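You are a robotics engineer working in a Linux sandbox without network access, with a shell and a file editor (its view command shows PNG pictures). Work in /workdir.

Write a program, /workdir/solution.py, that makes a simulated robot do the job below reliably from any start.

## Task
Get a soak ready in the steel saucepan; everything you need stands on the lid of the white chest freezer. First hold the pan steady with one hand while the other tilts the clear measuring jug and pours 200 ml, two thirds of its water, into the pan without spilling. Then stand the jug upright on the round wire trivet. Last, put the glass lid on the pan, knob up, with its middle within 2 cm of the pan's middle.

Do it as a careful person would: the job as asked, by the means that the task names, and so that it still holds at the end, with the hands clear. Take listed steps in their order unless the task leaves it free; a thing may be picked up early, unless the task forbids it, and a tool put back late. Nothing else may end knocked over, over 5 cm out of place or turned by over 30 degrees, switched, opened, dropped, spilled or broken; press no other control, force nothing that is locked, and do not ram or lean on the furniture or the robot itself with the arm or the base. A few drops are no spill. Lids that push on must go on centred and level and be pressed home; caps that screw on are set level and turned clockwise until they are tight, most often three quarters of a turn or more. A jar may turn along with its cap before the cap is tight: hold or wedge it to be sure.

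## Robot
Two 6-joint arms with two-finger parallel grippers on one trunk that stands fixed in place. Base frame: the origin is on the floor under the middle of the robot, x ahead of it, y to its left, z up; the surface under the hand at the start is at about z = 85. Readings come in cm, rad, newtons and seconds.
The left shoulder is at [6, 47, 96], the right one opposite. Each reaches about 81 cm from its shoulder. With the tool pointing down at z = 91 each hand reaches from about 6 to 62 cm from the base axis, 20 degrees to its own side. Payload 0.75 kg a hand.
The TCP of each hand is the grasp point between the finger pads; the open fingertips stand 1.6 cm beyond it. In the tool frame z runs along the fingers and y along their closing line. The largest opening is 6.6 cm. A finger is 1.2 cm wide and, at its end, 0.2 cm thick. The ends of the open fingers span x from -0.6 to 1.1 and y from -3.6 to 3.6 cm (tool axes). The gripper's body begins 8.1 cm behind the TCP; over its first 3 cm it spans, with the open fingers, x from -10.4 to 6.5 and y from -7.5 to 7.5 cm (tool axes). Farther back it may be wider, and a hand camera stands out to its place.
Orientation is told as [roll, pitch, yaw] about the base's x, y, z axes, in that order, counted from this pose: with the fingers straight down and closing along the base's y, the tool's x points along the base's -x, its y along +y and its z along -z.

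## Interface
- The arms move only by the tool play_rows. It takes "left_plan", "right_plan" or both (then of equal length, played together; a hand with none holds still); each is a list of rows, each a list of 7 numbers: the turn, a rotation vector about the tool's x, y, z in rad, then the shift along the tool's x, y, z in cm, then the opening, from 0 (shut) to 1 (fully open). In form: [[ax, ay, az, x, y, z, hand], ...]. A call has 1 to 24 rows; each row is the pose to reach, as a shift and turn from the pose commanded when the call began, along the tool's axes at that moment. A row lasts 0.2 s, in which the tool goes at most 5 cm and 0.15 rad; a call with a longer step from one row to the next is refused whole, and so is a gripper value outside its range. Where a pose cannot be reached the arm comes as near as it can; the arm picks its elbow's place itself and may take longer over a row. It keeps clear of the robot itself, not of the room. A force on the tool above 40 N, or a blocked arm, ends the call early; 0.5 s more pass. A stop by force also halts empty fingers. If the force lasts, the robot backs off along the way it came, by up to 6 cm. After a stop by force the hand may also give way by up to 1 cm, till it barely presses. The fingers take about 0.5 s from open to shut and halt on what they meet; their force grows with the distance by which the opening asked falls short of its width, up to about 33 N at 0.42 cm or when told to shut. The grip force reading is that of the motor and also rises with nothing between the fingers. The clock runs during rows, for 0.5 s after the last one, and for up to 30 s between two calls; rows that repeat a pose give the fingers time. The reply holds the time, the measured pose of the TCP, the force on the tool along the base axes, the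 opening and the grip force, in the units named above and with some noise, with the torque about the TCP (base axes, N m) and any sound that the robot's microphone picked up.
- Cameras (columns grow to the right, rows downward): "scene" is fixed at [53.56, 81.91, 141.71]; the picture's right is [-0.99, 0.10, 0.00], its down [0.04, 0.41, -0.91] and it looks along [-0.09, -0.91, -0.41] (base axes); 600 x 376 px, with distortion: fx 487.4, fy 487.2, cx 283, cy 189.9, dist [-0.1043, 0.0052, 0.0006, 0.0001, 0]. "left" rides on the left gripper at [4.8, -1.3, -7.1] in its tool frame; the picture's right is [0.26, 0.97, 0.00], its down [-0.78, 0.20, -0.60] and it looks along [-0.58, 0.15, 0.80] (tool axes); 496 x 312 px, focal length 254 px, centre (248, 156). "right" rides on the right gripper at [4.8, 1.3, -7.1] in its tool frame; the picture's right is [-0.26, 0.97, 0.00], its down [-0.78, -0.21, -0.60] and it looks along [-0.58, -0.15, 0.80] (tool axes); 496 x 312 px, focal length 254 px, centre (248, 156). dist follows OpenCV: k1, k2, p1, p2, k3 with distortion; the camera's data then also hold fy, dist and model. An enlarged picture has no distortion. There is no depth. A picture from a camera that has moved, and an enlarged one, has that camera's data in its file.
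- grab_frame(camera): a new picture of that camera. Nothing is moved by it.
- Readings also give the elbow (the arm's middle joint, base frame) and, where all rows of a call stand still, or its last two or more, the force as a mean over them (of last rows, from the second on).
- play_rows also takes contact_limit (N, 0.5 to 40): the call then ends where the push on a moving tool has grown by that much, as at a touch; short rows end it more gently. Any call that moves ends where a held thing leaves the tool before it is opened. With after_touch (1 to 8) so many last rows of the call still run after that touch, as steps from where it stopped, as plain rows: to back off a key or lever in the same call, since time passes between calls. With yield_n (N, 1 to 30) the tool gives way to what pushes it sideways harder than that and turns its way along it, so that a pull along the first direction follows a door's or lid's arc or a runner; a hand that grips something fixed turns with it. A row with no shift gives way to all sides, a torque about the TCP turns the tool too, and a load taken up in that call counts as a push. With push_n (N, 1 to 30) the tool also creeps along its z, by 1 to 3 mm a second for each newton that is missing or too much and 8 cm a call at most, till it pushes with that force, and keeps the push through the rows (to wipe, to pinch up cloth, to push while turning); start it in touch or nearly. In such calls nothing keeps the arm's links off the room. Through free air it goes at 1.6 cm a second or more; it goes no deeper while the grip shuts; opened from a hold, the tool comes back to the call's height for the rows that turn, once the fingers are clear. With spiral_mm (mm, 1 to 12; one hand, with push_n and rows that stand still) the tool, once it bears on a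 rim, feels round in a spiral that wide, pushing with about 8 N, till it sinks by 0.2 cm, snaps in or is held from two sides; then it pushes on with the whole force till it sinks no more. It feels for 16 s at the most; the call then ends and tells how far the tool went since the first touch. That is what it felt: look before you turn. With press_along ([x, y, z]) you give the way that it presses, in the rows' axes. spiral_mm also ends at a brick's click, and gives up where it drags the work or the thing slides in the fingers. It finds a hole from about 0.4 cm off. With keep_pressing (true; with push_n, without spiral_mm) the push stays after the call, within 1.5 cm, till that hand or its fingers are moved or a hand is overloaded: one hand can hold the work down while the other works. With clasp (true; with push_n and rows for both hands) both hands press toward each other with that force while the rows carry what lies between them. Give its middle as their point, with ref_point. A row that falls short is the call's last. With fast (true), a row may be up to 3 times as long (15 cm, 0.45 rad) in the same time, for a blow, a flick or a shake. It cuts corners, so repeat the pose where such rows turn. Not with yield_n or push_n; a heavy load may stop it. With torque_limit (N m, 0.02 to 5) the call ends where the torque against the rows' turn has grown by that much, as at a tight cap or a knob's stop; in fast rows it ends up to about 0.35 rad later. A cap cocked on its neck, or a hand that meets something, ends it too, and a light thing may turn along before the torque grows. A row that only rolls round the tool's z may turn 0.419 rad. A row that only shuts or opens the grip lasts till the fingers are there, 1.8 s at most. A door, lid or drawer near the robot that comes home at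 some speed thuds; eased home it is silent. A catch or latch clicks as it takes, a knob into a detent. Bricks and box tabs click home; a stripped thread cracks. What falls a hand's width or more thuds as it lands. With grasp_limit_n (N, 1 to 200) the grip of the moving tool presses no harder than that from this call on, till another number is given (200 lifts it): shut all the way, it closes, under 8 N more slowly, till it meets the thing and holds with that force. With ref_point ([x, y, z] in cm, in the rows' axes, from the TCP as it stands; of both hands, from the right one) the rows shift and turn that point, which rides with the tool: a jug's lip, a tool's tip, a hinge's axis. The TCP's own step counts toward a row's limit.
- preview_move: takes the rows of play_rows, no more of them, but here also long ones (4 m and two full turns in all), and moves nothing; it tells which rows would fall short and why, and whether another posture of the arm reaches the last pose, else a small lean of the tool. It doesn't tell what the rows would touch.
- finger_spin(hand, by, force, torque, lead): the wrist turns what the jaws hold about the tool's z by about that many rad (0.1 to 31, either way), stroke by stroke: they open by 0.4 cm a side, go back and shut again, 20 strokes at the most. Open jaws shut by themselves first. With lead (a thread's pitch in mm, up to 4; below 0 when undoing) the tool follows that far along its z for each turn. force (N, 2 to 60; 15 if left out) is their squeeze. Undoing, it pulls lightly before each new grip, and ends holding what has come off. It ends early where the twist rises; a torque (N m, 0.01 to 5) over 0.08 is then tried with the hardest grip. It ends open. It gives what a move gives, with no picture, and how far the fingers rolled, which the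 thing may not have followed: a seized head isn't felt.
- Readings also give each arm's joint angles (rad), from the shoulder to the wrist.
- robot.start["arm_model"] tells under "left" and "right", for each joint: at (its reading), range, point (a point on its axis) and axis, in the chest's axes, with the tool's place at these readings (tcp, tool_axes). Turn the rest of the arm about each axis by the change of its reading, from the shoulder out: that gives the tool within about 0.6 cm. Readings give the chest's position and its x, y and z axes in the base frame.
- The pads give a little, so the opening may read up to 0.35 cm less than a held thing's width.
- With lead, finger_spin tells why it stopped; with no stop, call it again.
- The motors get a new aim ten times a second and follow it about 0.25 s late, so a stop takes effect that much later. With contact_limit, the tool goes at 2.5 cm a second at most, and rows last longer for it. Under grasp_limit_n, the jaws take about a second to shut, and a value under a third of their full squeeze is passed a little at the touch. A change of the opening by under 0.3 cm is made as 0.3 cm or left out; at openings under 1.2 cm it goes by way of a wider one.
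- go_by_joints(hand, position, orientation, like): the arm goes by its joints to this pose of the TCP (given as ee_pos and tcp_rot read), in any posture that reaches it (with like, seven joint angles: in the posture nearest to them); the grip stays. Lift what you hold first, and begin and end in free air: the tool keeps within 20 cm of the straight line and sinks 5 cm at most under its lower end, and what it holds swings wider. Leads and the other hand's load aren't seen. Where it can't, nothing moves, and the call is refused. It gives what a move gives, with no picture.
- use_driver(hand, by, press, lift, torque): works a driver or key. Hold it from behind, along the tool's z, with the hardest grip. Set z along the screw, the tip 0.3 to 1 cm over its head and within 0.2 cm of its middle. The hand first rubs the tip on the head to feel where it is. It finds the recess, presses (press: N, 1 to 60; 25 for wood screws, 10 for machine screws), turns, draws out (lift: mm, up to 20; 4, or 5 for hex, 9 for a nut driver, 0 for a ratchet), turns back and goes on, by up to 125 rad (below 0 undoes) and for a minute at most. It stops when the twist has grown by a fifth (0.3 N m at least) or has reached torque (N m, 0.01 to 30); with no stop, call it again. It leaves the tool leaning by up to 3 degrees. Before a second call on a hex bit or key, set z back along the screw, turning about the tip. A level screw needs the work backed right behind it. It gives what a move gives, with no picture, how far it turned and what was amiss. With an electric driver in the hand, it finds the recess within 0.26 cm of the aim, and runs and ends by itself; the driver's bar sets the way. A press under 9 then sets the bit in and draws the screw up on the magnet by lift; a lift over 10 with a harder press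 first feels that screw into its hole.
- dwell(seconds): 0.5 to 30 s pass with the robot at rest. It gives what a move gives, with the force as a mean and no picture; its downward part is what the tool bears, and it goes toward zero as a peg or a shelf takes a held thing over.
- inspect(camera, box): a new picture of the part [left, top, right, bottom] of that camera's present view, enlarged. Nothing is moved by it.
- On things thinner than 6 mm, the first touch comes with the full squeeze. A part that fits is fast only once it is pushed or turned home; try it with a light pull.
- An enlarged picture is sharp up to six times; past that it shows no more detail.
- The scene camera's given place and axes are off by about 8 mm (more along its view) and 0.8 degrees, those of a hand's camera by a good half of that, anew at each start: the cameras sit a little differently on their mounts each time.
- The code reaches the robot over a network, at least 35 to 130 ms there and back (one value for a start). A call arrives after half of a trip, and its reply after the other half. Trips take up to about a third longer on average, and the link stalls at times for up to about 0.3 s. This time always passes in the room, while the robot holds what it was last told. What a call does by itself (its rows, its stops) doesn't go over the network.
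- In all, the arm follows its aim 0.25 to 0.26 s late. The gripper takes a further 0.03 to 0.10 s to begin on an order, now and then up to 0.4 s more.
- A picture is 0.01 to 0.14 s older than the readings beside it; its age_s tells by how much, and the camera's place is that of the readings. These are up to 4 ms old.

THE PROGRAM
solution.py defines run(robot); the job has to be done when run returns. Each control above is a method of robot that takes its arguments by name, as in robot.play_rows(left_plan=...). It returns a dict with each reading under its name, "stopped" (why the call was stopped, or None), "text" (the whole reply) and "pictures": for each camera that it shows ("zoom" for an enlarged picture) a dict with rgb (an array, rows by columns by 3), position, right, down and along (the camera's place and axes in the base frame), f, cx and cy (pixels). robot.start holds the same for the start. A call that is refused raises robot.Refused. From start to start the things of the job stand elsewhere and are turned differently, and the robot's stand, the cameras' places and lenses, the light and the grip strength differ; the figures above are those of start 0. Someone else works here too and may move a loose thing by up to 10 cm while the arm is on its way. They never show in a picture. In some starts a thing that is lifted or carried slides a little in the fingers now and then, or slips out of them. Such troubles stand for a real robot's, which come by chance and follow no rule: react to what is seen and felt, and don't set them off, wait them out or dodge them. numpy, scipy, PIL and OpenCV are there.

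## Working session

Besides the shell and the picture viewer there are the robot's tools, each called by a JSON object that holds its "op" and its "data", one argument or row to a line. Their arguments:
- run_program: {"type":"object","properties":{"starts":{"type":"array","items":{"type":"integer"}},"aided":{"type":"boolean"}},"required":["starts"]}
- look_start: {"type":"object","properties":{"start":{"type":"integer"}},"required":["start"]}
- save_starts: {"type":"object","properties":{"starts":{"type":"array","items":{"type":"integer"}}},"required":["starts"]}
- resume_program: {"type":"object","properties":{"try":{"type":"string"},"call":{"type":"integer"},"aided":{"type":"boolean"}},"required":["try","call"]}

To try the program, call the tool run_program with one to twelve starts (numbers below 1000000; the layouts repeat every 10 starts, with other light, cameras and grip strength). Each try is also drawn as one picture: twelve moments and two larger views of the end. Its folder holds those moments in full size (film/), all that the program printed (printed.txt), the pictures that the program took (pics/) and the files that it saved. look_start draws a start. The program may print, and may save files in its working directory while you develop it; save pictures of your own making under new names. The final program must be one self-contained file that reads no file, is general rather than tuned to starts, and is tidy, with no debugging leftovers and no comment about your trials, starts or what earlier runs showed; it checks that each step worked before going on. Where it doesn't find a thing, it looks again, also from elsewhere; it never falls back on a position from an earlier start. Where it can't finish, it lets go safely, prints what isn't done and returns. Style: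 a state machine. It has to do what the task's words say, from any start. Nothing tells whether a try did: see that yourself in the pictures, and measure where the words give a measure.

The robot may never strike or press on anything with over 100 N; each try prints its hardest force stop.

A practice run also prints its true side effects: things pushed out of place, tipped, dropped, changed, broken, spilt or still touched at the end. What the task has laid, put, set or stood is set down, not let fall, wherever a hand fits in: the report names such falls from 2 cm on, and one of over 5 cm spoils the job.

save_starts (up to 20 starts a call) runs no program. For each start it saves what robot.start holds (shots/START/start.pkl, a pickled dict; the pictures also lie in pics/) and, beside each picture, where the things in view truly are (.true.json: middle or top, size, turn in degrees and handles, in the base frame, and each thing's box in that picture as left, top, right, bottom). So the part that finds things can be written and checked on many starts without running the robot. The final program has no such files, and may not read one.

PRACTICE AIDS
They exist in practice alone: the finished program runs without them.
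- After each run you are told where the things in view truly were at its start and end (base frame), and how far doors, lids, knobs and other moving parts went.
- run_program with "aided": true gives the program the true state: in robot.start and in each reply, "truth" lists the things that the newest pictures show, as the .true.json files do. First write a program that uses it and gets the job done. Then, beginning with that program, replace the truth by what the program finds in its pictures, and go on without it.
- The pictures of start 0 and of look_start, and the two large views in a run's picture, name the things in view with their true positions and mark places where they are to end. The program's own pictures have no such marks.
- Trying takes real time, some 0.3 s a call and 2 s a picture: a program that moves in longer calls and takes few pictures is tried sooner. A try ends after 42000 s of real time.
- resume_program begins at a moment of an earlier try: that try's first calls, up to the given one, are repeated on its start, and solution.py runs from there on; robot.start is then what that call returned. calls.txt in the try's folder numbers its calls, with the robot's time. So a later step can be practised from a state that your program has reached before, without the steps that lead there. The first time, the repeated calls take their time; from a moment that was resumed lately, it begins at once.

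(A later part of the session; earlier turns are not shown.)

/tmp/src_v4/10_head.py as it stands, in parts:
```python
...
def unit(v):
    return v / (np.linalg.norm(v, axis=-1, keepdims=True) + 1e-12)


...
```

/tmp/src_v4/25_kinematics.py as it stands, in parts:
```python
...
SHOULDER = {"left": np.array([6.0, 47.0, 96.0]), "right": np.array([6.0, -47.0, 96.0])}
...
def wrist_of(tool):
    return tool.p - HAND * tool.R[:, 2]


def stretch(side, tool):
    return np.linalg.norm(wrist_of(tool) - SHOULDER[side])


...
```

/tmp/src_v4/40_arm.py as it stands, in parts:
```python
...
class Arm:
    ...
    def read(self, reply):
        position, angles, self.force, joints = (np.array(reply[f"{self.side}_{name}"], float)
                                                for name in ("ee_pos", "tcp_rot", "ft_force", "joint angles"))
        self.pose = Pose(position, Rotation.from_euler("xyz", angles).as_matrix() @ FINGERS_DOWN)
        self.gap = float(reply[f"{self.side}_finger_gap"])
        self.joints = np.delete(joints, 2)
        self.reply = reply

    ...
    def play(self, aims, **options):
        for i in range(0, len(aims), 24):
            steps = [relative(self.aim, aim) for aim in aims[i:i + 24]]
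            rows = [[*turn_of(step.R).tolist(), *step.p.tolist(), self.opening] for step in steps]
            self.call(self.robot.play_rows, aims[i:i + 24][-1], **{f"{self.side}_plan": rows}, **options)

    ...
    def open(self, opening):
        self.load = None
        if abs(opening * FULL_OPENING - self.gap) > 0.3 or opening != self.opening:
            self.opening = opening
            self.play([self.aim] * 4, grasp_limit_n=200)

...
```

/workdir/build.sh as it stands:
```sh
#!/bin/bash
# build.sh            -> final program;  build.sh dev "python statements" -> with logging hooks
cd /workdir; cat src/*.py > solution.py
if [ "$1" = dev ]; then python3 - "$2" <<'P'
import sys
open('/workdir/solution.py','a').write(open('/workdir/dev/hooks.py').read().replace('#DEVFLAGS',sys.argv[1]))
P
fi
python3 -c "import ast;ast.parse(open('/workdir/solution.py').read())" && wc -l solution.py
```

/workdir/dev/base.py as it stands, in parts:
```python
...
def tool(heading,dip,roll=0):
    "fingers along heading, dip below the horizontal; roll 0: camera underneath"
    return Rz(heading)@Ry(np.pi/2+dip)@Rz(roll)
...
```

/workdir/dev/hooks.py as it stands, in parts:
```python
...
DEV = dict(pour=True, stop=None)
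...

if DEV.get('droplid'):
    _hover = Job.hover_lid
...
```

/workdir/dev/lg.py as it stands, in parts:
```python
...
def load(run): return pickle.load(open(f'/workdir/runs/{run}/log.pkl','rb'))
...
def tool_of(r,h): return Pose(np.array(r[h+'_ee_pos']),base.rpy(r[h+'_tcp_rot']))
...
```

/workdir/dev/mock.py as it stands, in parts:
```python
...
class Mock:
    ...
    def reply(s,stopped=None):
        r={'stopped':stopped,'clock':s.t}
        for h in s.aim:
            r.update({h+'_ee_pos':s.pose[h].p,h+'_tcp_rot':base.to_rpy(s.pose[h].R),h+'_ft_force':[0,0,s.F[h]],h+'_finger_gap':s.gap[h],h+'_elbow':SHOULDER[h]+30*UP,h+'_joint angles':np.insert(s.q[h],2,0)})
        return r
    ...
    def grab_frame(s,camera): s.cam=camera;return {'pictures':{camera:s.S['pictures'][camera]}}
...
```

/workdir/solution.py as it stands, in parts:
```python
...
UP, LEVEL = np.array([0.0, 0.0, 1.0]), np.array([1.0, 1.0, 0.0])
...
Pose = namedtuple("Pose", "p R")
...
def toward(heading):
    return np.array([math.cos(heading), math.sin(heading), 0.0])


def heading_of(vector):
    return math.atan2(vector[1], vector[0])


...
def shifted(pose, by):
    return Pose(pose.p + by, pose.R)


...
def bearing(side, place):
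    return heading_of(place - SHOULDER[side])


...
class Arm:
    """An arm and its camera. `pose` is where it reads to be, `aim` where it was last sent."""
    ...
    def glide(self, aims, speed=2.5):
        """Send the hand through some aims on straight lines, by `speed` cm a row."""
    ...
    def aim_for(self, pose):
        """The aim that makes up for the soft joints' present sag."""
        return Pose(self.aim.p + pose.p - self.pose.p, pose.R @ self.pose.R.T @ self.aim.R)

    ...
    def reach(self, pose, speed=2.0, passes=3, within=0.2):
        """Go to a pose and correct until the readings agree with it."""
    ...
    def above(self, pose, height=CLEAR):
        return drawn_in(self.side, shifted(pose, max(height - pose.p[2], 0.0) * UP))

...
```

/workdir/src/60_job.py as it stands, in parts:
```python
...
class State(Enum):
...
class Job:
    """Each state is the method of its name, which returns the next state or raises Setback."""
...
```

{"op": "run_program", "data": {
  "starts": [406,400,404,310],
  "aided": true
}}

```text
start 406: the program ran to its end; ended at 60 s after 63 calls; force stops 0; side effects: none; picture: runs/027_start406/film.png
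truly, at the start (base frame, cm): saucepan middle [38.7, 2.3, 89.9], turned -180.0 degrees; measuring jug middle [37.6, -20.7, 92.2], turned -106.0 degrees; wire trivet top [63.0, -20.0, 86.5], turned 145.0 degrees; saucepan lid middle [70.4, 11.5, 87.9], turned -55.0 degrees; chest freezer lid middle [53.8, 0.0, 82.2], turned to -0.0 degrees (shut 0.0, open 80.0)
truly, at the end (base frame, cm): saucepan middle [38.4, 3.0, 89.9], turned -177.0 degrees; measuring jug middle [37.6, -20.7, 92.2], turned -106.0 degrees; wire trivet top [63.0, -20.0, 86.5], turned 145.0 degrees; saucepan lid middle [46.6, 3.6, 96.5], turned -75.0 degrees
truly, parts that move: chest freezer lid turns from 0 (shut) to 80 (open) degrees: -0 at the start, -0 to -0 on the way, -0 at the end
forced hold (-25, np.float64(57.465194045944955))
The lid is 0.8 cm from the pan's middle and leans by 2 degrees.
Done.
take_lid@9/3.2 place_lid@31/23.5 check_lid@58/56.5 finish@59/56.5 58.5

start 400: the program ran to its end; ended at 51 s after 50 calls; force stops 0; side effects: none; picture: runs/027_start400/film.png
truly, at the start (base frame, cm): saucepan middle [38.7, 12.2, 89.9], turned 180.0 degrees; measuring jug middle [39.6, -18.0, 92.2], turned -107.0 degrees; wire trivet top [63.0, -10.0, 86.5], turned 145.0 degrees; saucepan lid middle [72.1, 14.0, 87.9], turned -13.0 degrees; chest freezer lid middle [53.8, 10.0, 82.2], turned to -0.0 degrees (shut 0.0, open 80.0)
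truly, at the end (base frame, cm): saucepan middle [38.5, 12.5, 89.9], turned -179.0 degrees; measuring jug middle [39.6, -18.0, 92.2], turned -107.0 degrees; wire trivet top [63.0, -10.0, 86.5], turned 145.0 degrees; saucepan lid middle [47.3, 13.3, 96.9], turned -30.0 degrees
truly, parts that move: chest freezer lid turns from 0 (shut) to 80 (open) degrees: -0 at the start, -0 to -0 on the way, -0 at the end
forced hold (-25, np.float64(57.84080980146415))
The lid is 0.7 cm from the pan's middle and leans by 7 degrees.
The jug on the trivet holds 298 of its 300 ml.
Done.
take_lid@9/3.0 place_lid@25/21.2 check_lid@45/47.9 finish@46/47.9 49.9

start 404: the program ran to its end; ended at 76 s after 77 calls; force stops 0; side effects: none; picture: runs/027_start404/film.png
truly, at the start (base frame, cm): saucepan middle [38.7, 12.2, 89.9], turned 180.0 degrees; measuring jug middle [35.1, -8.9, 92.2], turned -99.0 degrees; wire trivet top [63.0, -10.0, 86.5], turned 145.0 degrees; saucepan lid middle [67.9, 15.4, 87.9], turned -180.0 degrees; chest freezer lid middle [53.8, 10.0, 82.2], turned to -0.0 degrees (shut 0.0, open 80.0)
truly, at the end (base frame, cm): saucepan middle [38.4, 13.1, 89.9], turned -178.0 degrees; measuring jug middle [35.1, -8.9, 92.2], turned -99.0 degrees; wire trivet top [63.0, -10.0, 86.5], turned 145.0 degrees; saucepan lid middle [46.7, 13.5, 96.5], turned 179.0 degrees
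truly, parts that move: chest freezer lid turns from 0 (shut) to 80 (open) degrees: -0 at the start, -0 to -0 on the way, -0 at the end
forced hold (-45, np.float64(57.98845643004006))
TAKE_LID: the lid is no longer where it was
forced hold (-45, np.float64(51.36104973268427))
The lid is 0.6 cm from the pan's middle and leans by 2 degrees.
The jug on the trivet holds 299 of its 300 ml.
Done.
take_lid@9/3.1 take_lid@25/23.0 place_lid@45/40.1 check_lid@72/72.7 finish@73/72.7 74.7

start 310: the program ran to its end; ended at 56 s after 54 calls; force stops 0; side effects: none; picture: runs/027_start310/film.png
truly, at the start (base frame, cm): saucepan middle [38.7, 12.2, 89.9], turned 180.0 degrees; measuring jug middle [39.6, -18.0, 92.2], turned -107.0 degrees; wire trivet top [63.0, -10.0, 86.5], turned 145.0 degrees; saucepan lid middle [72.1, 14.0, 87.9], turned -13.0 degrees; chest freezer lid middle [53.8, 10.0, 82.2], turned to -0.0 degrees (shut 0.0, open 80.0)
truly, at the end (base frame, cm): saucepan middle [38.6, 12.4, 89.9], turned -180.0 degrees; measuring jug middle [39.6, -18.0, 92.2], turned -107.0 degrees; wire trivet top [63.0, -10.0, 86.5], turned 145.0 degrees; saucepan lid middle [47.3, 13.2, 96.9], turned -29.0 degrees
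truly, parts that move: chest freezer lid turns from 0 (shut) to 80 (open) degrees: -0 at the start, -0 to -0 on the way, -0 at the end
forced hold (-25, np.float64(57.701346792005445))
The lid is 0.7 cm from the pan's middle and leans by 7 degrees.
The jug on the trivet holds 298 of its 300 ml.
Done.
take_lid@9/3.2 place_lid@26/22.5 check_lid@49/52.5 finish@50/52.5 54.5
```

```bash
cd /workdir; python3 - <<'E'
import sys;sys.path.insert(0,'/workdir/dev')
from lg import *
for run in ('027_start406','027_start400','027_start310'):
    print(run)
    for e in load(run):
        if e['kind']=='call' and e['state'] in('TAKE_LID','PLACE_LID') and e['name']=='play_rows' and 'left_plan' in e['kw']:
            r=e['reply'];t=tool_of(r,'left');F=np.array(r['left_ft_force']);rad=unit(wrist_of(t)-SHOULDER['left'])
            o=e['truth'].get('saucepan lid',{})
            print(e['n'],e['state'][:5],len(e['kw']['left_plan']),t.p,f"st {stretch('left',t):.1f} F {F} |{np.linalg.norm(F):.0f}| rad {F@rad:.0f}",np.delete(r['left_joint angles'],2),o.get('centre'),o.get('tilt'))
E
```

```text
027_start406
13 TAKE_ 2 [ 55.78  21.29 105.26] st 55.1 F [ 4.  -1.8  7.4] |9| rad 7 [ 0.47  0.43  1.05  0.01  1.24 -0.02] [70.4, 11.5, 87.9] 0
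15 TAKE_ 2 [ 55.02  21.75 108.2 ] st 56.5 F [-11.6   5.6  -9.9] |16| rad -16 [ 0.47  0.43  0.94  0.01  1.37 -0.03] [70.4, 11.5, 87.9] 0
17 TAKE_ 6 [63.52 21.68 94.29] st 47.8 F [ 3.9 -1.6  4.1] |6| rad 5 [ 0.22  0.61  1.52  1.69  0.67 -2.02] [70.4, 11.5, 87.9] 0
18 TAKE_ 1 [63.54 21.7  94.25] st 47.8 F [-6.1  1.5  2.8] |7| rad -6 [ 0.22  0.61  1.52  1.7   0.67 -2.02] [70.4, 11.5, 87.9] 0
19 TAKE_ 1 [63.64 21.67 94.39] st 47.9 F [-16.1   3.7   2.8] |17| rad -16 [ 0.22  0.61  1.51  1.7   0.67 -2.02] [70.4, 11.5, 87.9] 0
21 TAKE_ 4 [66.31 15.14 92.05] st 52.0 F [-18.6   8.2   2.7] |21| rad -20 [ 0.33  0.79  1.28  1.69  0.56 -1.95] [70.4, 11.5, 87.9] 0
28 TAKE_ 7 [70.09 10.34 89.98] st 57.2 F [-23.2  10.7   5.9] |26| rad -25 [ 0.39  1.03  0.87  1.44  0.52 -1.63] [70.4, 11.5, 87.9] 0
29 TAKE_ 1 [70.11 10.32 90.02] st 57.2 F [ 6.7 -2.3  1.7] |7| rad 7 [ 0.39  1.03  0.87  1.44  0.52 -1.64] [70.4, 11.5, 87.9] 0
30 TAKE_ 1 [69.88 10.52 89.15] st 56.9 F [24.3 -9.1 -4. ] |26| rad 26 [ 0.39  1.03  0.9   1.46  0.51 -1.66] [70.4, 11.5, 87.9] 0
31 TAKE_ 7 [69.9  10.62 89.53] st 56.9 F [15.7 -5.8 -0.6] |17| rad 17 [ 0.39  1.02  0.9   1.46  0.51 -1.65] [70.2, 11.5, 87.9] 0
35 PLACE 13 [ 67.98  11.43 101.3 ] st 56.8 F [ -0.1  -0.9 -13. ] |13| rad -3 [ 0.39  0.79  0.91  1.01  0.6  -1.13] [68.1, 12.1, 100.0] 2
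36 PLACE 4 [ 67.84  11.35 104.82] st 56.9 F [  0.9  -0.3 -11.6] |12| rad -2 [ 0.39  0.75  0.9   1.03  0.6  -1.15] [68.0, 12.0, 103.5] 1
37 PLACE 12 [ 47.81   1.35 106.69] st 49.5 F [ 19.1 -13.6  -3.1] |24| rad 21 [ 0.63  0.41  1.43  1.37  0.68 -1.59] [48.2, 1.7, 105.2] 2
38 PLACE 1 [ 47.42   1.46 106.03] st 49.1 F [12.5 -9.8 -1.8] |16| rad 14 [ 0.63  0.41  1.45  1.38  0.69 -1.63] [47.9, 1.8, 104.6] 2
40 PLACE 5 [ 46.01   1.97 102.45] st 46.8 F [12.4 -6.3 -1.7] |14| rad 13 [ 0.64  0.41  1.57  1.51  0.68 -1.79] [46.5, 2.3, 100.9] 1
41 PLACE 1 [ 46.05   2.04 101.99] st 46.7 F [ 9.6 -6.3 -3.6] |12| rad 10 [ 0.64  0.41  1.58  1.51  0.66 -1.78] [46.5, 2.4, 100.4] 0
42 PLACE 1 [ 46.02   2.06 101.94] st 46.7 F [ 3.6 -1.9 -6.1] |7| rad 2 [ 0.64  0.41  1.58  1.5   0.66 -1.78] [46.4, 2.5, 100.4] 0
44 PLACE 1 [ 46.39   1.98 102.99] st 47.1 F [-13.7   8.9  -4. ] |17| rad -17 [ 0.63  0.41  1.55  1.5   0.67 -1.78] [46.9, 2.4, 101.4] 2
45 PLACE 1 [ 46.53   1.97 102.58] st 47.2 F [-14.3   9.7  -2.6] |17| rad -17 [ 0.63  0.42  1.55  1.5   0.68 -1.77] [47.0, 2.3, 101.0] 1
46 PLACE 1 [ 46.66   1.89 101.95] st 47.2 F [-13.1  10.4  -2.3] |17| rad -17 [ 0.63  0.43  1.55  1.5   0.67 -1.78] [47.1, 2.3, 100.4] 1
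48 PLACE 4 [ 46.87   1.78 100.24] st 46.9 F [ 2.1 -1.7  3. ] |4| rad 3 [ 0.63  0.46  1.57  1.59  0.67 -1.89] [47.3, 2.2, 98.6] 1
49 PLACE 2 [46.8   1.88 99.55] st 46.6 F [ 1.9 -2.3  2.6] |4| rad 3 [ 0.63  0.47  1.58  1.61  0.67 -1.93] [47.3, 2.3, 97.9] 1
50 PLACE 2 [46.82  1.91 99.04] st 46.4 F [ 2.1 -1.7  3. ] |4| rad 3 [ 0.63  0.47  1.59  1.63  0.67 -1.95] [47.3, 2.3, 97.4] 1
51 PLACE 2 [46.74  1.98 98.47] st 46.2 F [ 2.1 -0.7  2.6] |3| rad 3 [ 0.63  0.48  1.6   1.66  0.67 -1.99] [47.2, 2.4, 96.8] 2
52 PLACE 2 [46.72  1.8  98.4 ] st 46.2 F [-0.3 -0.7  6.3] |6| rad 1 [ 0.63  0.48  1.6   1.68  0.67 -2.01] [47.2, 2.3, 96.7] 1
53 PLACE 2 [46.69  1.71 98.36] st 46.1 F [ 2.8 -1.7  8.6] |9| rad 5 [ 0.63  0.49  1.61  1.71  0.68 -2.03] [47.2, 2.2, 96.7] 1
54 PLACE 1 [46.63  1.78 98.2 ] st 46.1 F [-0.7  0.8  1.4] |2| rad -1 [ 0.63  0.49  1.61  1.69  0.68 -2.  ] [47.1, 2.2, 96.5] 0
55 PLACE 4 [46.61  1.78 98.18] st 46.1 F [-2.9  2.  -0.8] |4| rad -4 [ 0.63  0.49  1.61  1.69  0.68 -2.  ] [47.1, 2.2, 96.5] 0
56 PLACE 8 [44.95  9.98 96.71] st 40.2 F [10.9 -7.6 -1. ] |13| rad 13 [ 0.49  0.35  1.89  1.74  0.81 -2.17] [46.6, 3.6, 96.5] 0
57 PLACE 4 [ 45.04  10.1  107.5 ] st 43.8 F [-1.6 -0.4 -7. ] |7| rad -4 [ 0.49  0.18  1.72  1.38  0.81 -1.67] [46.6, 3.6, 96.5] 0
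027_start400
13 TAKE_ 2 [ 57.36  23.22 105.26] st 55.6 F [ 3.5 -2.1  6.6] |8| rad 7 [ 0.43  0.45  1.01  0.01  1.25 -0.02] [72.1, 14.0, 87.9] 0
15 TAKE_ 2 [ 56.29  23.83 107.  ] st 56.3 F [-0.8 -0.2 -8.8] |9| rad -5 [ 0.43  0.45  0.95  0.01  1.36 -0.02] [72.1, 14.0, 87.9] 0
17 TAKE_ 6 [64.95 23.86 94.25] st 48.3 F [ 3.2 -1.4  4.8] |6| rad 4 [ 0.18  0.62  1.49  1.67  0.66 -2.  ] [72.1, 14.0, 87.9] 0
18 TAKE_ 1 [64.98 23.84 94.28] st 48.3 F [-3.6  0.5  4.3] |6| rad -3 [ 0.18  0.62  1.49  1.69  0.66 -2.01] [72.1, 14.0, 87.9] 0
19 TAKE_ 1 [65.   23.8  94.35] st 48.3 F [-3.9 -0.3  1.8] |4| rad -4 [ 0.18  0.62  1.49  1.7   0.67 -2.01] [72.1, 14.0, 87.9] 0
21 TAKE_ 4 [68.8  18.3  92.69] st 52.9 F [-20.4   6.6   4.5] |22| rad -21 [ 0.27  0.81  1.22  1.68  0.6  -1.91] [72.1, 14.0, 87.9] 0
24 TAKE_ 7 [72.57 13.52 90.54] st 57.9 F [-23.1   9.1   6.1] |26| rad -25 [ 0.33  1.06  0.8   1.42  0.55 -1.58] [72.1, 14.0, 87.9] 0
25 TAKE_ 7 [72.62 13.55 90.5 ] st 57.9 F [-15.7   6.5   3.9] |17| rad -17 [ 0.33  1.06  0.79  1.41  0.55 -1.56] [72.1, 13.9, 87.9] 0
29 PLACE 13 [ 69.94  14.47 101.09] st 56.8 F [18.  -6.8 -8.9] |21| rad 17 [ 0.33  0.8   0.91  1.12  0.6  -1.23] [69.5, 14.8, 98.8] 1
30 PLACE 4 [ 69.45  14.64 105.08] st 56.7 F [23.4 -7.7 -5.9] |25| rad 22 [ 0.33  0.74  0.92  1.11  0.6  -1.22] [69.1, 14.9, 102.8] 3
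31 PLACE 11 [ 47.59  14.01 107.19] st 41.5 F [17.  -7.9 -4.2] |19| rad 15 [ 0.41  0.14  1.83  1.55  0.73 -1.82] [47.3, 14.2, 104.5] 3
32 PLACE 2 [ 47.04  14.07 106.15] st 40.7 F [ 6.6 -0.9  0.7] |7| rad 6 [ 0.42  0.14  1.87  1.59  0.73 -1.88] [46.8, 14.3, 103.5] 3
34 PLACE 5 [ 47.47  13.31 102.81] st 40.2 F [1.2 0.4 2.7] |3| rad 2 [ 0.43  0.21  1.89  1.69  0.72 -2.  ] [47.1, 13.5, 100.1] 2
35 PLACE 1 [ 47.59  13.24 102.01] st 40.2 F [-11.6   7.4  -2.2] |14| rad -14 [ 0.44  0.23  1.89  1.69  0.71 -2.  ] [47.2, 13.5, 99.2] 1
36 PLACE 1 [ 47.76  13.14 102.08] st 40.4 F [-14.4   5.9  -2.8] |16| rad -16 [ 0.44  0.23  1.88  1.68  0.71 -1.99] [47.4, 13.4, 99.3] 1
38 PLACE 4 [ 48.07  13.   100.23] st 40.1 F [ 1.7 -2.8  3.5] |5| rad 4 [ 0.44  0.27  1.89  1.76  0.72 -2.09] [47.6, 13.3, 97.4] 1
39 PLACE 2 [ 47.97  13.07 100.07] st 39.8 F [ 3.3 -3.2  5.3] |7| rad 6 [ 0.44  0.27  1.9   1.78  0.73 -2.12] [47.5, 13.4, 97.2] 0
40 PLACE 2 [47.92 13.03 99.98] st 39.7 F [ 3.1 -2.8  7.9] |9| rad 6 [ 0.44  0.28  1.91  1.81  0.73 -2.16] [47.4, 13.4, 97.1] 1
41 PLACE 1 [47.78 13.   99.79] st 39.7 F [ 2.1 -1.9 -0.6] |3| rad 2 [ 0.44  0.28  1.91  1.79  0.73 -2.14] [47.3, 13.4, 97.0] 3
42 PLACE 4 [47.76 13.05 99.69] st 39.7 F [ 3.8 -0.5 -0.1] |4| rad 4 [ 0.44  0.28  1.91  1.78  0.73 -2.12] [47.3, 13.3, 96.9] 5
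43 PLACE 8 [44.74 20.91 98.24] st 34.0 F [12.8 -5.9 -5.5] |15| rad 12 [ 0.26  0.16  2.15  1.75  0.88 -2.22] [47.3, 13.3, 96.9] 5
44 PLACE 3 [ 44.7   21.02 108.05] st 37.8 F [ 0.7 -1.3 -7.9] |8| rad -3 [ 0.26 -0.02  1.99  1.46  0.88 -1.77] [47.3, 13.3, 96.9] 5
027_start310
13 TAKE_ 2 [ 54.81  23.3  104.24] st 53.4 F [12.  -6.   6.9] |15| rad 15 [ 0.45  0.37  1.18  0.01  1.19 -0.03] [72.1, 14.0, 87.9] 0
15 TAKE_ 2 [ 54.59  23.37 109.03] st 55.6 F [-17.2   7.8 -10.5] |22| rad -22 [ 0.45  0.38  1.01  0.01  1.34 -0.03] [72.1, 14.0, 87.9] 0
17 TAKE_ 6 [64.88 23.82 94.4 ] st 48.3 F [ 3.6 -1.4  4.6] |6| rad 4 [ 0.18  0.62  1.49  1.67  0.67 -2.  ] [72.1, 14.0, 87.9] 0
18 TAKE_ 1 [64.9  23.89 94.28] st 48.2 F [5.9 0.  2.5] |6| rad 6 [ 0.18  0.62  1.5   1.7   0.67 -2.02] [72.1, 14.0, 87.9] 0
19 TAKE_ 1 [64.84 23.91 94.13] st 48.1 F [ 0.4 -0.8 -0.2] |1| rad 1 [ 0.18  0.62  1.5   1.7   0.67 -2.02] [72.1, 14.0, 87.9] 0
21 TAKE_ 4 [68.65 18.09 92.99] st 52.9 F [-18.3   7.5   3.1] |20| rad -19 [ 0.27  0.81  1.21  1.64  0.59 -1.87] [72.1, 14.0, 87.9] 0
22 TAKE_ 1 [68.78 17.76 92.49] st 53.1 F [-18.2   6.5   4.3] |20| rad -19 [ 0.28  0.82  1.2   1.64  0.58 -1.88] [72.1, 14.0, 87.9] 0
25 TAKE_ 6 [72.57 13.65 90.4 ] st 58.0 F [-22.7   9.    5.5] |25| rad -24 [ 0.32  1.07  0.79  1.41  0.56 -1.54] [72.1, 14.0, 87.9] 0
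26 TAKE_ 7 [72.67 13.6  90.4 ] st 58.0 F [-13.7   4.6   5.7] |16| rad -14 [ 0.33  1.07  0.78  1.41  0.56 -1.54] [72.1, 13.9, 87.9] 0
30 PLACE 13 [ 69.83  14.54 100.78] st 56.7 F [  5.7  -1.9 -11.6] |13| rad 3 [ 0.33  0.81  0.92  1.13  0.61 -1.21] [69.3, 14.8, 98.6] 1
31 PLACE 4 [ 69.41  14.52 104.92] st 56.8 F [13.9 -5.  -7.5] |17| rad 12 [ 0.33  0.75  0.9   1.12  0.62 -1.21] [69.0, 14.7, 102.8] 2
32 PLACE 12 [ 47.33  14.28 107.54] st 41.1 F [16.2 -7.  -2.8] |18| rad 15 [ 0.41  0.12  1.84  1.56  0.73 -1.8 ] [47.1, 14.5, 105.0] 3
33 PLACE 2 [ 46.71  14.42 106.53] st 40.3 F [ 1.4 -2.3  1. ] |3| rad 2 [ 0.41  0.12  1.88  1.59  0.73 -1.86] [46.4, 14.6, 104.0] 3
35 PLACE 5 [ 46.76  12.94 103.15] st 40.0 F [1.8 1.7 3. ] |4| rad 2 [ 0.45  0.2   1.9   1.69  0.72 -1.98] [46.4, 13.1, 100.5] 2
36 PLACE 1 [ 46.87  12.76 102.37] st 39.9 F [-9.2  6.4 -0.6] |11| rad -11 [ 0.46  0.21  1.9   1.7   0.7  -1.97] [46.5, 13.0, 99.7] 1
37 PLACE 1 [ 46.92  12.7  102.47] st 40.1 F [-12.8   6.6  -3.9] |15| rad -15 [ 0.46  0.21  1.89  1.68  0.7  -1.95] [46.5, 12.9, 99.8] 1
39 PLACE 2 [ 47.96  12.94 102.23] st 40.7 F [-14.    4.9  -1.5] |15| rad -14 [ 0.44  0.23  1.86  1.68  0.71 -1.96] [47.6, 13.2, 99.6] 1
41 PLACE 4 [ 48.22  12.82 100.4 ] st 40.3 F [ 2.1 -3.2  3.1] |5| rad 4 [ 0.44  0.28  1.88  1.75  0.72 -2.07] [47.8, 13.1, 97.7] 1
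42 PLACE 2 [48.19 12.86 99.99] st 40.1 F [ 2.8 -1.2  5.5] |6| rad 4 [ 0.44  0.28  1.89  1.78  0.72 -2.11] [47.8, 13.1, 97.3] 1
43 PLACE 2 [48.06 12.91 99.83] st 39.8 F [ 5.3 -2.8  5.8] |8| rad 7 [ 0.44  0.28  1.9   1.81  0.73 -2.14] [47.6, 13.2, 97.1] 2
44 PLACE 2 [48.01 12.9  99.8 ] st 39.7 F [ 5.6 -4.1  9.5] |12| rad 9 [ 0.44  0.28  1.91  1.83  0.74 -2.17] [47.6, 13.2, 97.1] 2
45 PLACE 1 [47.92 12.9  99.69] st 39.7 F [ 0.  -0.5  1.4] |1| rad 1 [ 0.44  0.28  1.91  1.81  0.74 -2.15] [47.5, 13.2, 97.0] 3
46 PLACE 4 [47.9  12.91 99.57] st 39.7 F [ 4.6 -1.9  1.4] |5| rad 5 [ 0.44  0.28  1.91  1.81  0.74 -2.13] [47.5, 13.1, 96.9] 5
47 PLACE 8 [44.83 20.77 97.84] st 34.0 F [13.1 -6.5 -4.5] |15| rad 13 [ 0.27  0.17  2.15  1.77  0.89 -2.23] [47.3, 13.2, 96.9] 5
48 PLACE 4 [ 44.82  20.77 107.93] st 37.9 F [ 0.5 -0.5 -8.7] |9| rad -4 [ 0.26 -0.01  1.99  1.47  0.87 -1.76] [47.3, 13.2, 96.9] 5
```

```bash
cd /workdir; ./build.sh >/dev/null; cat >> solution.py <<'E'


def run(robot):
    np.set_printoptions(precision=2, suppress=True, linewidth=200)
    arm = Arm(robot, "left")
    arm.opening = 0.0
    def show(tag):
        F = arm.force; rad = unit(wrist_of(arm.pose) - SHOULDER['left'])
        o = {t['name']: t for t in arm.reply.get('truth', [])}.get('saucepan lid', {})
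        print(tag, arm.pose.p, f"st {stretch('left', arm.pose):.1f} F {F} rad {F @ rad:.0f}", arm.reply['left_ft_torque'], arm.joints, arm.gap, arm.reply.get('stopped'), o.get('centre'), o.get('tilt'))
    show('start')
    goal = arm.above(arm.pose, 104.9)
    a0, g0 = arm.aim, arm.aim_for(goal)
    for t in np.arange(1, 8) / 7:
        try:
            arm.glide([Pose(a0.p + t * (g0.p - a0.p), a0.R)], 1.2)
        except Setback as s:
            show('stop'); break
        show('step')
    robot.grab_frame(camera='scene')
    for i in range(3):
        try:
            arm.reach(goal, 1.2, passes=1)
        except Setback as s:
            pass
        show('reach')
E
```

```text
(no output)
```

{"op": "resume_program", "data": {
  "try": "026_start406",
  "call": 166,
  "aided": true
}}

```text
start 406: the program ran to its end; ended at 160 s after 8 calls; force stops 2, the hardest at 40 N; side effects: saucepan lid is still touched; picture: runs/028_start406/film.png
truly, at the start (base frame, cm): saucepan middle [38.7, 2.3, 89.9], turned -180.0 degrees; measuring jug middle [37.6, -20.7, 92.2], turned -106.0 degrees; wire trivet top [63.0, -20.0, 86.5], turned 145.0 degrees; saucepan lid middle [70.4, 11.5, 87.9], turned -55.0 degrees; chest freezer lid middle [53.8, 0.0, 82.2], turned to -0.0 degrees (shut 0.0, open 80.0)
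truly, at the end (base frame, cm): saucepan middle [44.7, 2.3, 89.9], turned -180.0 degrees; measuring jug middle [62.1, -21.2, 93.7], turned -110.0 degrees; wire trivet top [63.0, -20.0, 86.5], turned 145.0 degrees; saucepan lid middle [66.7, 12.3, 102.6], turned -55.0 degrees; chest freezer lid middle [53.8, 0.0, 82.2], turned to -0.0 degrees (shut 0.0, open 80.0); wire trivet middle [63.0, -20.0, 85.7], turned 180.0 degrees
truly, parts that move: chest freezer lid turns from 0 (shut) to 80 (open) degrees: -0 at the start, -0 to -0 on the way, -0 at the end
start [69.9  10.53 89.9 ] st 57.9 F [-10.9   5.9   4. ] rad -12 [0.03, 0.1, -0.17] [ 0.36  1.06  0.8   1.34  0.62 -1.57] 3.78 None [70.1, 11.4, 87.9] 0
step [69.58 10.68 89.89] st 57.6 F [26.4 -9.8 -8.1] rad 28 [-0.04, -0.24, 0.17] [ 0.36  1.04  0.82  1.33  0.62 -1.56] 3.78 None [69.8, 11.5, 87.9] 0
step [69.12 10.84 90.32] st 57.3 F [ 29.9 -11.2 -12.3] rad 31 [-0.01, -0.06, 0.35] [ 0.36  1.01  0.85  1.29  0.63 -1.5 ] 3.78 None [69.3, 11.6, 88.4] 1
stop [68.55 11.03 90.92] st 57.0 F [-6.2  1.1 -0.3] rad -6 [0.11, -0.05, -0.03] [ 0.36  0.98  0.89  1.27  0.63 -1.48] 3.78 stopped in row 2 (left hand): the force on the tool passed its limit at 40 N (the readings are from after the stop); the commanded pose is now the measured one [68.7, 11.8, 88.9] 2
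reach [67.37 12.01 97.57] st 56.3 F [-10.5   5.   -1.7] rad -12 [-0.09, 0.24, -0.27] [ 0.36  0.83  0.95  1.13  0.67 -1.32] 3.78 stopped in row 12 (left hand): the force on the tool passed its limit at 40 N (the readings are from after the stop); the commanded pose is now the measured one [67.5, 12.8, 95.7] 2
reach [ 66.71  11.81 102.08] st 56.3 F [19.5 -7.3 -7.2] rad 18 [-0.11, 0.05, -0.04] [ 0.36  0.75  0.95  1.11  0.68 -1.28] 3.78 None [66.9, 12.5, 100.3] 1
reach [ 66.52  11.66 104.38] st 56.6 F [ -1.2  -0.4 -11.7] rad -4 [-0.16, -0.13, 0.32] [ 0.36  0.73  0.93  1.1   0.7  -1.25] 3.78 None [66.7, 12.3, 102.6] 2
```

```bash
cd /workdir; ./build.sh >/dev/null; cp solution.py /tmp/sol_check.py; cmp solution.py /tmp/sol_v4.py && echo same_as_v4; cat >> solution.py <<'E'


def raised(side, tool, height):
    wrist = wrist_of(tool) - SHOULDER[side]
    z = wrist[2] + height - tool.p[2]
    flat = math.sqrt(wrist @ wrist - z * z)
    return shifted(tool, flat * toward(heading_of(wrist)) + z * UP - wrist)


def run(robot):
    np.set_printoptions(precision=2, suppress=True, linewidth=200)
    arm = Arm(robot, "left")
    arm.opening = 0.0
    def show(tag):
        F = arm.force; rad = unit(wrist_of(arm.pose) - SHOULDER['left'])
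        o = {t['name']: t for t in arm.reply.get('truth', [])}.get('saucepan lid', {})
        print(tag, arm.pose.p, f"st {stretch('left', arm.pose):.1f} F {F} rad {F @ rad:.0f}", arm.joints, (arm.reply.get('stopped') or '')[:18], o.get('centre'), o.get('tilt'))
    show('start')
    start = arm.pose
    sag = arm.aim.p - arm.pose.p
    top = 104.9 + 3.2 * (stretch('left', start) - 54)
    path = [raised('left', start, z) for z in np.linspace(start.p[2], top, 7)[1:]]
    w = raised('left', start, 104.9)
    w = shifted(w, -(stretch('left', start) - 54) * toward(bearing('left', w.p)))
    path += [Pose(path[-1].p + t * (w.p - path[-1].p), w.R) for t in (.25, .5, .75, 1)]
    path += [shifted(w, -d * toward(bearing('left', w.p)) + 2 * UP) for d in (2, 4, 6, 9)]
    for pose in path:
        try:
            arm.glide([shifted(pose, sag)], 1.2)
        except Setback as s:
            pass
        show('step')
E
```

```text
same_as_v4
```

{"op": "resume_program", "data": {
  "try": "026_start406",
  "call": 166,
  "aided": true
}}

```text
start 406: the program ran to its end; ended at 172 s after 15 calls; force stops 2, the hardest at 40 N; side effects: saucepan lid is still touched; picture: runs/029_start406/film.png
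truly, at the start (base frame, cm): saucepan middle [38.7, 2.3, 89.9], turned -180.0 degrees; measuring jug middle [37.6, -20.7, 92.2], turned -106.0 degrees; wire trivet top [63.0, -20.0, 86.5], turned 145.0 degrees; saucepan lid middle [70.4, 11.5, 87.9], turned -55.0 degrees; chest freezer lid middle [53.8, 0.0, 82.2], turned to -0.0 degrees (shut 0.0, open 80.0)
truly, at the end (base frame, cm): saucepan middle [45.4, 2.6, 89.9], turned 180.0 degrees; measuring jug middle [62.1, -21.2, 93.7], turned -110.0 degrees; wire trivet top [63.0, -20.0, 86.5], turned 145.0 degrees; saucepan lid middle [57.2, 18.1, 103.5], turned -54.0 degrees; chest freezer lid middle [53.8, 0.0, 82.2], turned to -0.0 degrees (shut 0.0, open 80.0); wire trivet middle [63.0, -20.0, 85.7], turned 180.0 degrees
truly, parts that move: chest freezer lid turns from 0 (shut) to 80 (open) degrees: -0 at the start, -0 to -0 on the way, -0 at the end
start [69.9  10.53 89.9 ] st 57.9 F [-10.9   5.9   4. ] rad -12 [ 0.36  1.06  0.8   1.34  0.62 -1.57]  [70.1, 11.4, 87.9] 0
step [69.58 10.7  90.08] st 57.9 F [ -2.    0.3 -11.4] rad -2 [ 0.36  1.04  0.79  1.24  0.64 -1.44]  [69.7, 11.5, 88.2] 2
step [69.17 10.86 90.1 ] st 58.0 F [-7.8  3.3 -0.2] rad -8 [ 0.36  1.03  0.78  1.14  0.67 -1.34] stopped in row 4 ( [69.3, 11.6, 88.2] 2
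step [68.45 11.36 98.41] st 57.7 F [ 10.5  -2.9 -15.2] rad 8 [ 0.36  0.88  0.82  1.07  0.7  -1.22]  [68.6, 12.0, 96.6] 3
step [68.2  11.45 98.11] st 57.7 F [ 5.4 -1.1  1. ] rad 6 [ 0.36  0.88  0.82  1.04  0.72 -1.19] stopped in row 3 ( [68.3, 12.1, 96.3] 2
step [ 65.56  12.25 109.53] st 57.7 F [ -0.7  -1.3 -12.1] rad -5 [ 0.36  0.69  0.82  0.92  0.81 -1.  ]  [65.6, 12.7, 107.8] 4
step [ 63.61  13.05 114.7 ] st 57.7 F [18.7 -7.9 -3.2] rad 17 [ 0.36  0.59  0.81  0.86  0.85 -0.92]  [63.7, 13.4, 113.0] 5
step [ 63.78  13.1  111.75] st 56.6 F [ 31.1 -12.1   3. ] rad 32 [ 0.36  0.59  0.93  0.94  0.79 -1.03]  [63.9, 13.5, 110.1] 4
step [ 63.89  13.16 109.9 ] st 55.7 F [21.2 -8.1  2.1] rad 22 [ 0.36  0.58  1.01  1.02  0.74 -1.15]  [64.1, 13.6, 108.1] 5
step [ 63.88  13.15 108.2 ] st 54.8 F [10.3 -4.1  3.2] rad 12 [ 0.36  0.58  1.08  1.11  0.7  -1.27]  [64.2, 13.7, 106.4] 6
step [ 64.11  13.17 105.75] st 54.1 F [ 3.9 -1.9  4.4] rad 5 [ 0.35  0.6   1.13  1.21  0.67 -1.4 ]  [64.5, 13.7, 103.9] 6
step [ 63.15  14.01 104.79] st 53.0 F [22.9 -9.7 -4.5] rad 22 [ 0.35  0.56  1.21  1.21  0.67 -1.4 ]  [63.4, 14.6, 102.9] 5
step [ 61.36  15.05 104.74] st 51.2 F [23.1 -9.2 -3.8] rad 22 [ 0.34  0.49  1.33  1.27  0.67 -1.47]  [61.6, 15.6, 102.9] 4
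step [ 59.46  15.99 104.94] st 49.2 F [22.4 -8.  -3.7] rad 21 [ 0.33  0.42  1.44  1.32  0.66 -1.54]  [59.8, 16.6, 103.0] 4
step [ 56.95  17.53 105.42] st 46.6 F [20.8 -8.3 -3.7] rad 20 [ 0.32  0.32  1.58  1.38  0.66 -1.62]  [57.3, 18.1, 103.5] 4
```

```bash
cd /workdir; python3 - <<'E'
s=open('dev/hooks.py').read()
s=s.replace("if DEV.get('droplid'):","""if DEV.get('cycles'):
    def cycles(self):
        arm = self.left
        start, aim0 = arm.pose, arm.aim
        inward = -toward(bearing('left', start.p))
        low = shifted(aim0, 7 * UP)
        high = shifted(aim0, 19 * UP + 4.0 * inward)
        home = shifted(aim0, 19 * UP + 14.0 * inward)
        def line(a, b, ts): return [Pose(a.p + t * (b.p - a.p), a.R) for t in ts]
        def go(rows):
            try: arm.play(rows); return '.'
            except Setback: return 'S' + arm.reply['stopped'].split()[3] + '/' + str(len(rows))
        even = lambda n: np.arange(1, n + 1) / n
        eased = lambda n: np.sin(even(n) * math.pi / 2)
        profiles = dict(abrupt=line(low, high, even(10)), eased=line(low, high, eased(15)), slow=line(low, high, even(22)),
                        fast=line(low, high, even(5)), through=line(low, high, even(10)) + line(high, home, even(7)))
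        out = {k: [] for k in profiles}; back = []
        go(line(arm.aim, low, eased(10)))
        for k in range(3):
            for name, rows in profiles.items():
                out[name].append(go(rows) + f"({arm.force @ unit(wrist_of(arm.pose) - SHOULDER['left']):.0f},{stretch('left', arm.pose):.1f})")
                go(line(arm.aim, high, eased(8)))
                back.append(go(line(arm.aim, low, eased(14))))
        print(out, ' '.join(back))
        return State.END
    Job.place_lid = cycles

if DEV.get('droplid'):""")
open('dev/hooks.py','w').write(s)
E
./build.sh dev "DEV.update(lid_only=1,hold=(20,58),cycles=1)"
```

```text
1731 solution.py
```

{"op": "run_program", "data": {
  "starts": [406,400,310,316],
  "aided": true
}}

```text
start 406: the program ran to its end; ended at 31 s after 32 calls; force stops 2, the hardest at 40 N; side effects: saucepan lid is still touched; picture: runs/030_start406/film.png
truly, at the start (base frame, cm): saucepan middle [38.7, 2.3, 89.9], turned -180.0 degrees; measuring jug middle [37.6, -20.7, 92.2], turned -106.0 degrees; wire trivet top [63.0, -20.0, 86.5], turned 145.0 degrees; saucepan lid middle [70.4, 11.5, 87.9], turned -55.0 degrees; chest freezer lid middle [53.8, 0.0, 82.2], turned to -0.0 degrees (shut 0.0, open 80.0)
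truly, at the end (base frame, cm): saucepan middle [38.7, 2.3, 89.9], turned 180.0 degrees; measuring jug middle [37.6, -20.7, 92.2], turned -106.0 degrees; wire trivet top [63.0, -20.0, 86.5], turned 145.0 degrees; saucepan lid middle [69.8, 11.6, 97.9], turned -55.0 degrees; chest freezer lid middle [53.8, 0.0, 82.2], turned to -0.0 degrees (shut 0.0, open 80.0); wire trivet middle [63.0, -20.0, 85.7], turned 180.0 degrees
truly, parts that move: chest freezer lid turns from 0 (shut) to 80 (open) degrees: -0 at the start, -0 to -0 on the way, -0 at the end
forced hold (-30, np.float64(58.37815992169118))
}") from refusal
<run_path>.NoWay: the left arm refused a move: row 1 steps farther than a row can; nothing moved

During handling of the above exception, another exception occurred:

Traceback (most recent call last):
  File "solution.py", line 1726, in run
    JOB[0].run()
    ~~~~~~~~~~^^
  File "solution.py", line 1136, in run
    self.state = getattr(self, self.state.name.lower())()
                 ~~~~~~~~~~~~~~~~~~~~~~~~~~~~~~~~~~~~~~^^
  File "solution.py", line 1689, in cycles
    out[name].append(go(rows) + f"({arm.force @ unit(wrist_of(arm.pose) - SHOULDER['left']):.0f},{stretch('left', arm.pose):.1f})")
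                     ~~^^^^^^
  File "solution.py", line 1680, in go
    except Setback: return 'S' + arm.reply['stopped'].split()[3] + '/' + str(len(rows))
                                 ^^^^^^^^^^^^^^^^^^^^^^^^^^
AttributeError: 'NoneType' object has no attribute 'split'

take_lid@9/3.1 30.6

start 400: the program ran to its end; ended at 156 s after 71 calls; force stops 0; side effects: none; picture: runs/030_start400/film.png
truly, at the start (base frame, cm): saucepan middle [38.7, 12.2, 89.9], turned 180.0 degrees; measuring jug middle [39.6, -18.0, 92.2], turned -107.0 degrees; wire trivet top [63.0, -10.0, 86.5], turned 145.0 degrees; saucepan lid middle [72.1, 14.0, 87.9], turned -13.0 degrees; chest freezer lid middle [53.8, 10.0, 82.2], turned to -0.0 degrees (shut 0.0, open 80.0)
truly, at the end (base frame, cm): saucepan middle [38.7, 12.2, 89.9], turned 180.0 degrees; measuring jug middle [39.6, -18.0, 92.2], turned -107.0 degrees; wire trivet top [63.0, -10.0, 86.5], turned 145.0 degrees; saucepan lid middle [71.8, 14.0, 87.9], turned -12.0 degrees; chest freezer lid middle [53.8, 10.0, 82.2], turned to -0.0 degrees (shut 0.0, open 80.0); wire trivet middle [63.0, -10.0, 85.7], turned 180.0 degrees
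truly, parts that move: chest freezer lid turns from 0 (shut) to 80 (open) degrees: -0 at the start, -0 to -0 on the way, -0 at the end
forced hold (-25, np.float64(57.89220950908759))
{'abrupt': ['S10/10(-8,58.6)', '.(21,57.9)', '.(17,57.9)'], 'eased': ['.(19,57.8)', '.(10,57.9)', '.(4,57.9)'], 'slow': ['.(-3,57.9)', '.(-3,57.9)', '.(9,57.9)'], 'fast': ['.(19,57.8)', '.(3,57.8)', '.(15,57.9)'], 'through': ['.(19,49.1)', '.(18,48.9)', '.(18,49.0)']} . . . . . . . . . . . . . . .
Not done: putting the lid on.
take_lid@9/3.0 155.6

start 310: the program ran to its end; ended at 30 s after 30 calls; force stops 2, the hardest at 40 N; side effects: saucepan lid is still touched; picture: runs/030_start310/film.png
truly, at the start (base frame, cm): saucepan middle [38.7, 12.2, 89.9], turned 180.0 degrees; measuring jug middle [39.6, -18.0, 92.2], turned -107.0 degrees; wire trivet top [63.0, -10.0, 86.5], turned 145.0 degrees; saucepan lid middle [72.1, 14.0, 87.9], turned -13.0 degrees; chest freezer lid middle [53.8, 10.0, 82.2], turned to -0.0 degrees (shut 0.0, open 80.0)
truly, at the end (base frame, cm): saucepan middle [38.7, 12.2, 89.9], turned 180.0 degrees; measuring jug middle [39.6, -18.0, 92.2], turned -107.0 degrees; wire trivet top [63.0, -10.0, 86.5], turned 145.0 degrees; saucepan lid middle [72.5, 13.8, 96.6], turned -12.0 degrees; chest freezer lid middle [53.8, 10.0, 82.2], turned to -0.0 degrees (shut 0.0, open 80.0); wire trivet middle [63.0, -10.0, 85.7], turned 180.0 degrees
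truly, parts that move: chest freezer lid turns from 0 (shut) to 80 (open) degrees: -0 at the start, -0 to -0 on the way, -0 at the end
forced hold (-25, np.float64(57.739013868967646))
}") from refusal
<run_path>.NoWay: the left arm refused a move: row 1 steps farther than a row can; nothing moved

During handling of the above exception, another exception occurred:

Traceback (most recent call last):
  File "solution.py", line 1726, in run
    JOB[0].run()
    ~~~~~~~~~~^^
  File "solution.py", line 1136, in run
    self.state = getattr(self, self.state.name.lower())()
                 ~~~~~~~~~~~~~~~~~~~~~~~~~~~~~~~~~~~~~~^^
  File "solution.py", line 1689, in cycles
    out[name].append(go(rows) + f"({arm.force @ unit(wrist_of(arm.pose) - SHOULDER['left']):.0f},{stretch('left', arm.pose):.1f})")
                     ~~^^^^^^
  File "solution.py", line 1680, in go
    except Setback: return 'S' + arm.reply['stopped'].split()[3] + '/' + str(len(rows))
                                 ^^^^^^^^^^^^^^^^^^^^^^^^^^
AttributeError: 'NoneType' object has no attribute 'split'

take_lid@9/3.2 30.0

start 316: the program ran to its end; ended at 32 s after 33 calls; force stops 2, the hardest at 40 N; side effects: saucepan lid is still touched; saucepan lid does not stay where it was left; picture: runs/030_start316/film.png
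truly, at the start (base frame, cm): saucepan middle [38.7, 2.2, 89.9], turned 180.0 degrees; measuring jug middle [37.6, -20.7, 92.2], turned -106.0 degrees; wire trivet top [63.0, -20.0, 86.5], turned 145.0 degrees; saucepan lid middle [70.4, 11.5, 87.9], turned -55.0 degrees; chest freezer lid middle [53.8, 0.0, 82.2], turned to -0.0 degrees (shut 0.0, open 80.0); wire trivet middle [63.0, -20.0, 85.7], turned 180.0 degrees
truly, at the end (base frame, cm): saucepan middle [38.7, 2.2, 89.9], turned 180.0 degrees; measuring jug middle [37.6, -20.7, 92.2], turned -106.0 degrees; wire trivet top [63.0, -20.0, 86.5], turned 145.0 degrees; saucepan lid middle [69.9, 11.2, 97.7], turned -56.0 degrees; chest freezer lid middle [53.8, 0.0, 82.2], turned to -0.0 degrees (shut 0.0, open 80.0); wire trivet middle [63.0, -20.0, 85.7], turned 180.0 degrees
truly, parts that move: chest freezer lid turns from 0 (shut) to 80 (open) degrees: -0 at the start, -0 to -0 on the way, -0 at the end
forced hold (-25, np.float64(57.55167050355607))
}") from refusal
<run_path>.NoWay: the left arm refused a move: row 1 steps farther than a row can; nothing moved

During handling of the above exception, another exception occurred:

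Traceback (most recent call last):
  File "solution.py", line 1726, in run
    JOB[0].run()
    ~~~~~~~~~~^^
  File "solution.py", line 1136, in run
    self.state = getattr(self, self.state.name.lower())()
                 ~~~~~~~~~~~~~~~~~~~~~~~~~~~~~~~~~~~~~~^^
  File "solution.py", line 1689, in cycles
    out[name].append(go(rows) + f"({arm.force @ unit(wrist_of(arm.pose) - SHOULDER['left']):.0f},{stretch('left', arm.pose):.1f})")
                     ~~^^^^^^
  File "solution.py", line 1680, in go
    except Setback: return 'S' + arm.reply['stopped'].split()[3] + '/' + str(len(rows))
                                 ^^^^^^^^^^^^^^^^^^^^^^^^^^
AttributeError: 'NoneType' object has no attribute 'split'

take_lid@9/3.3 31.7
```

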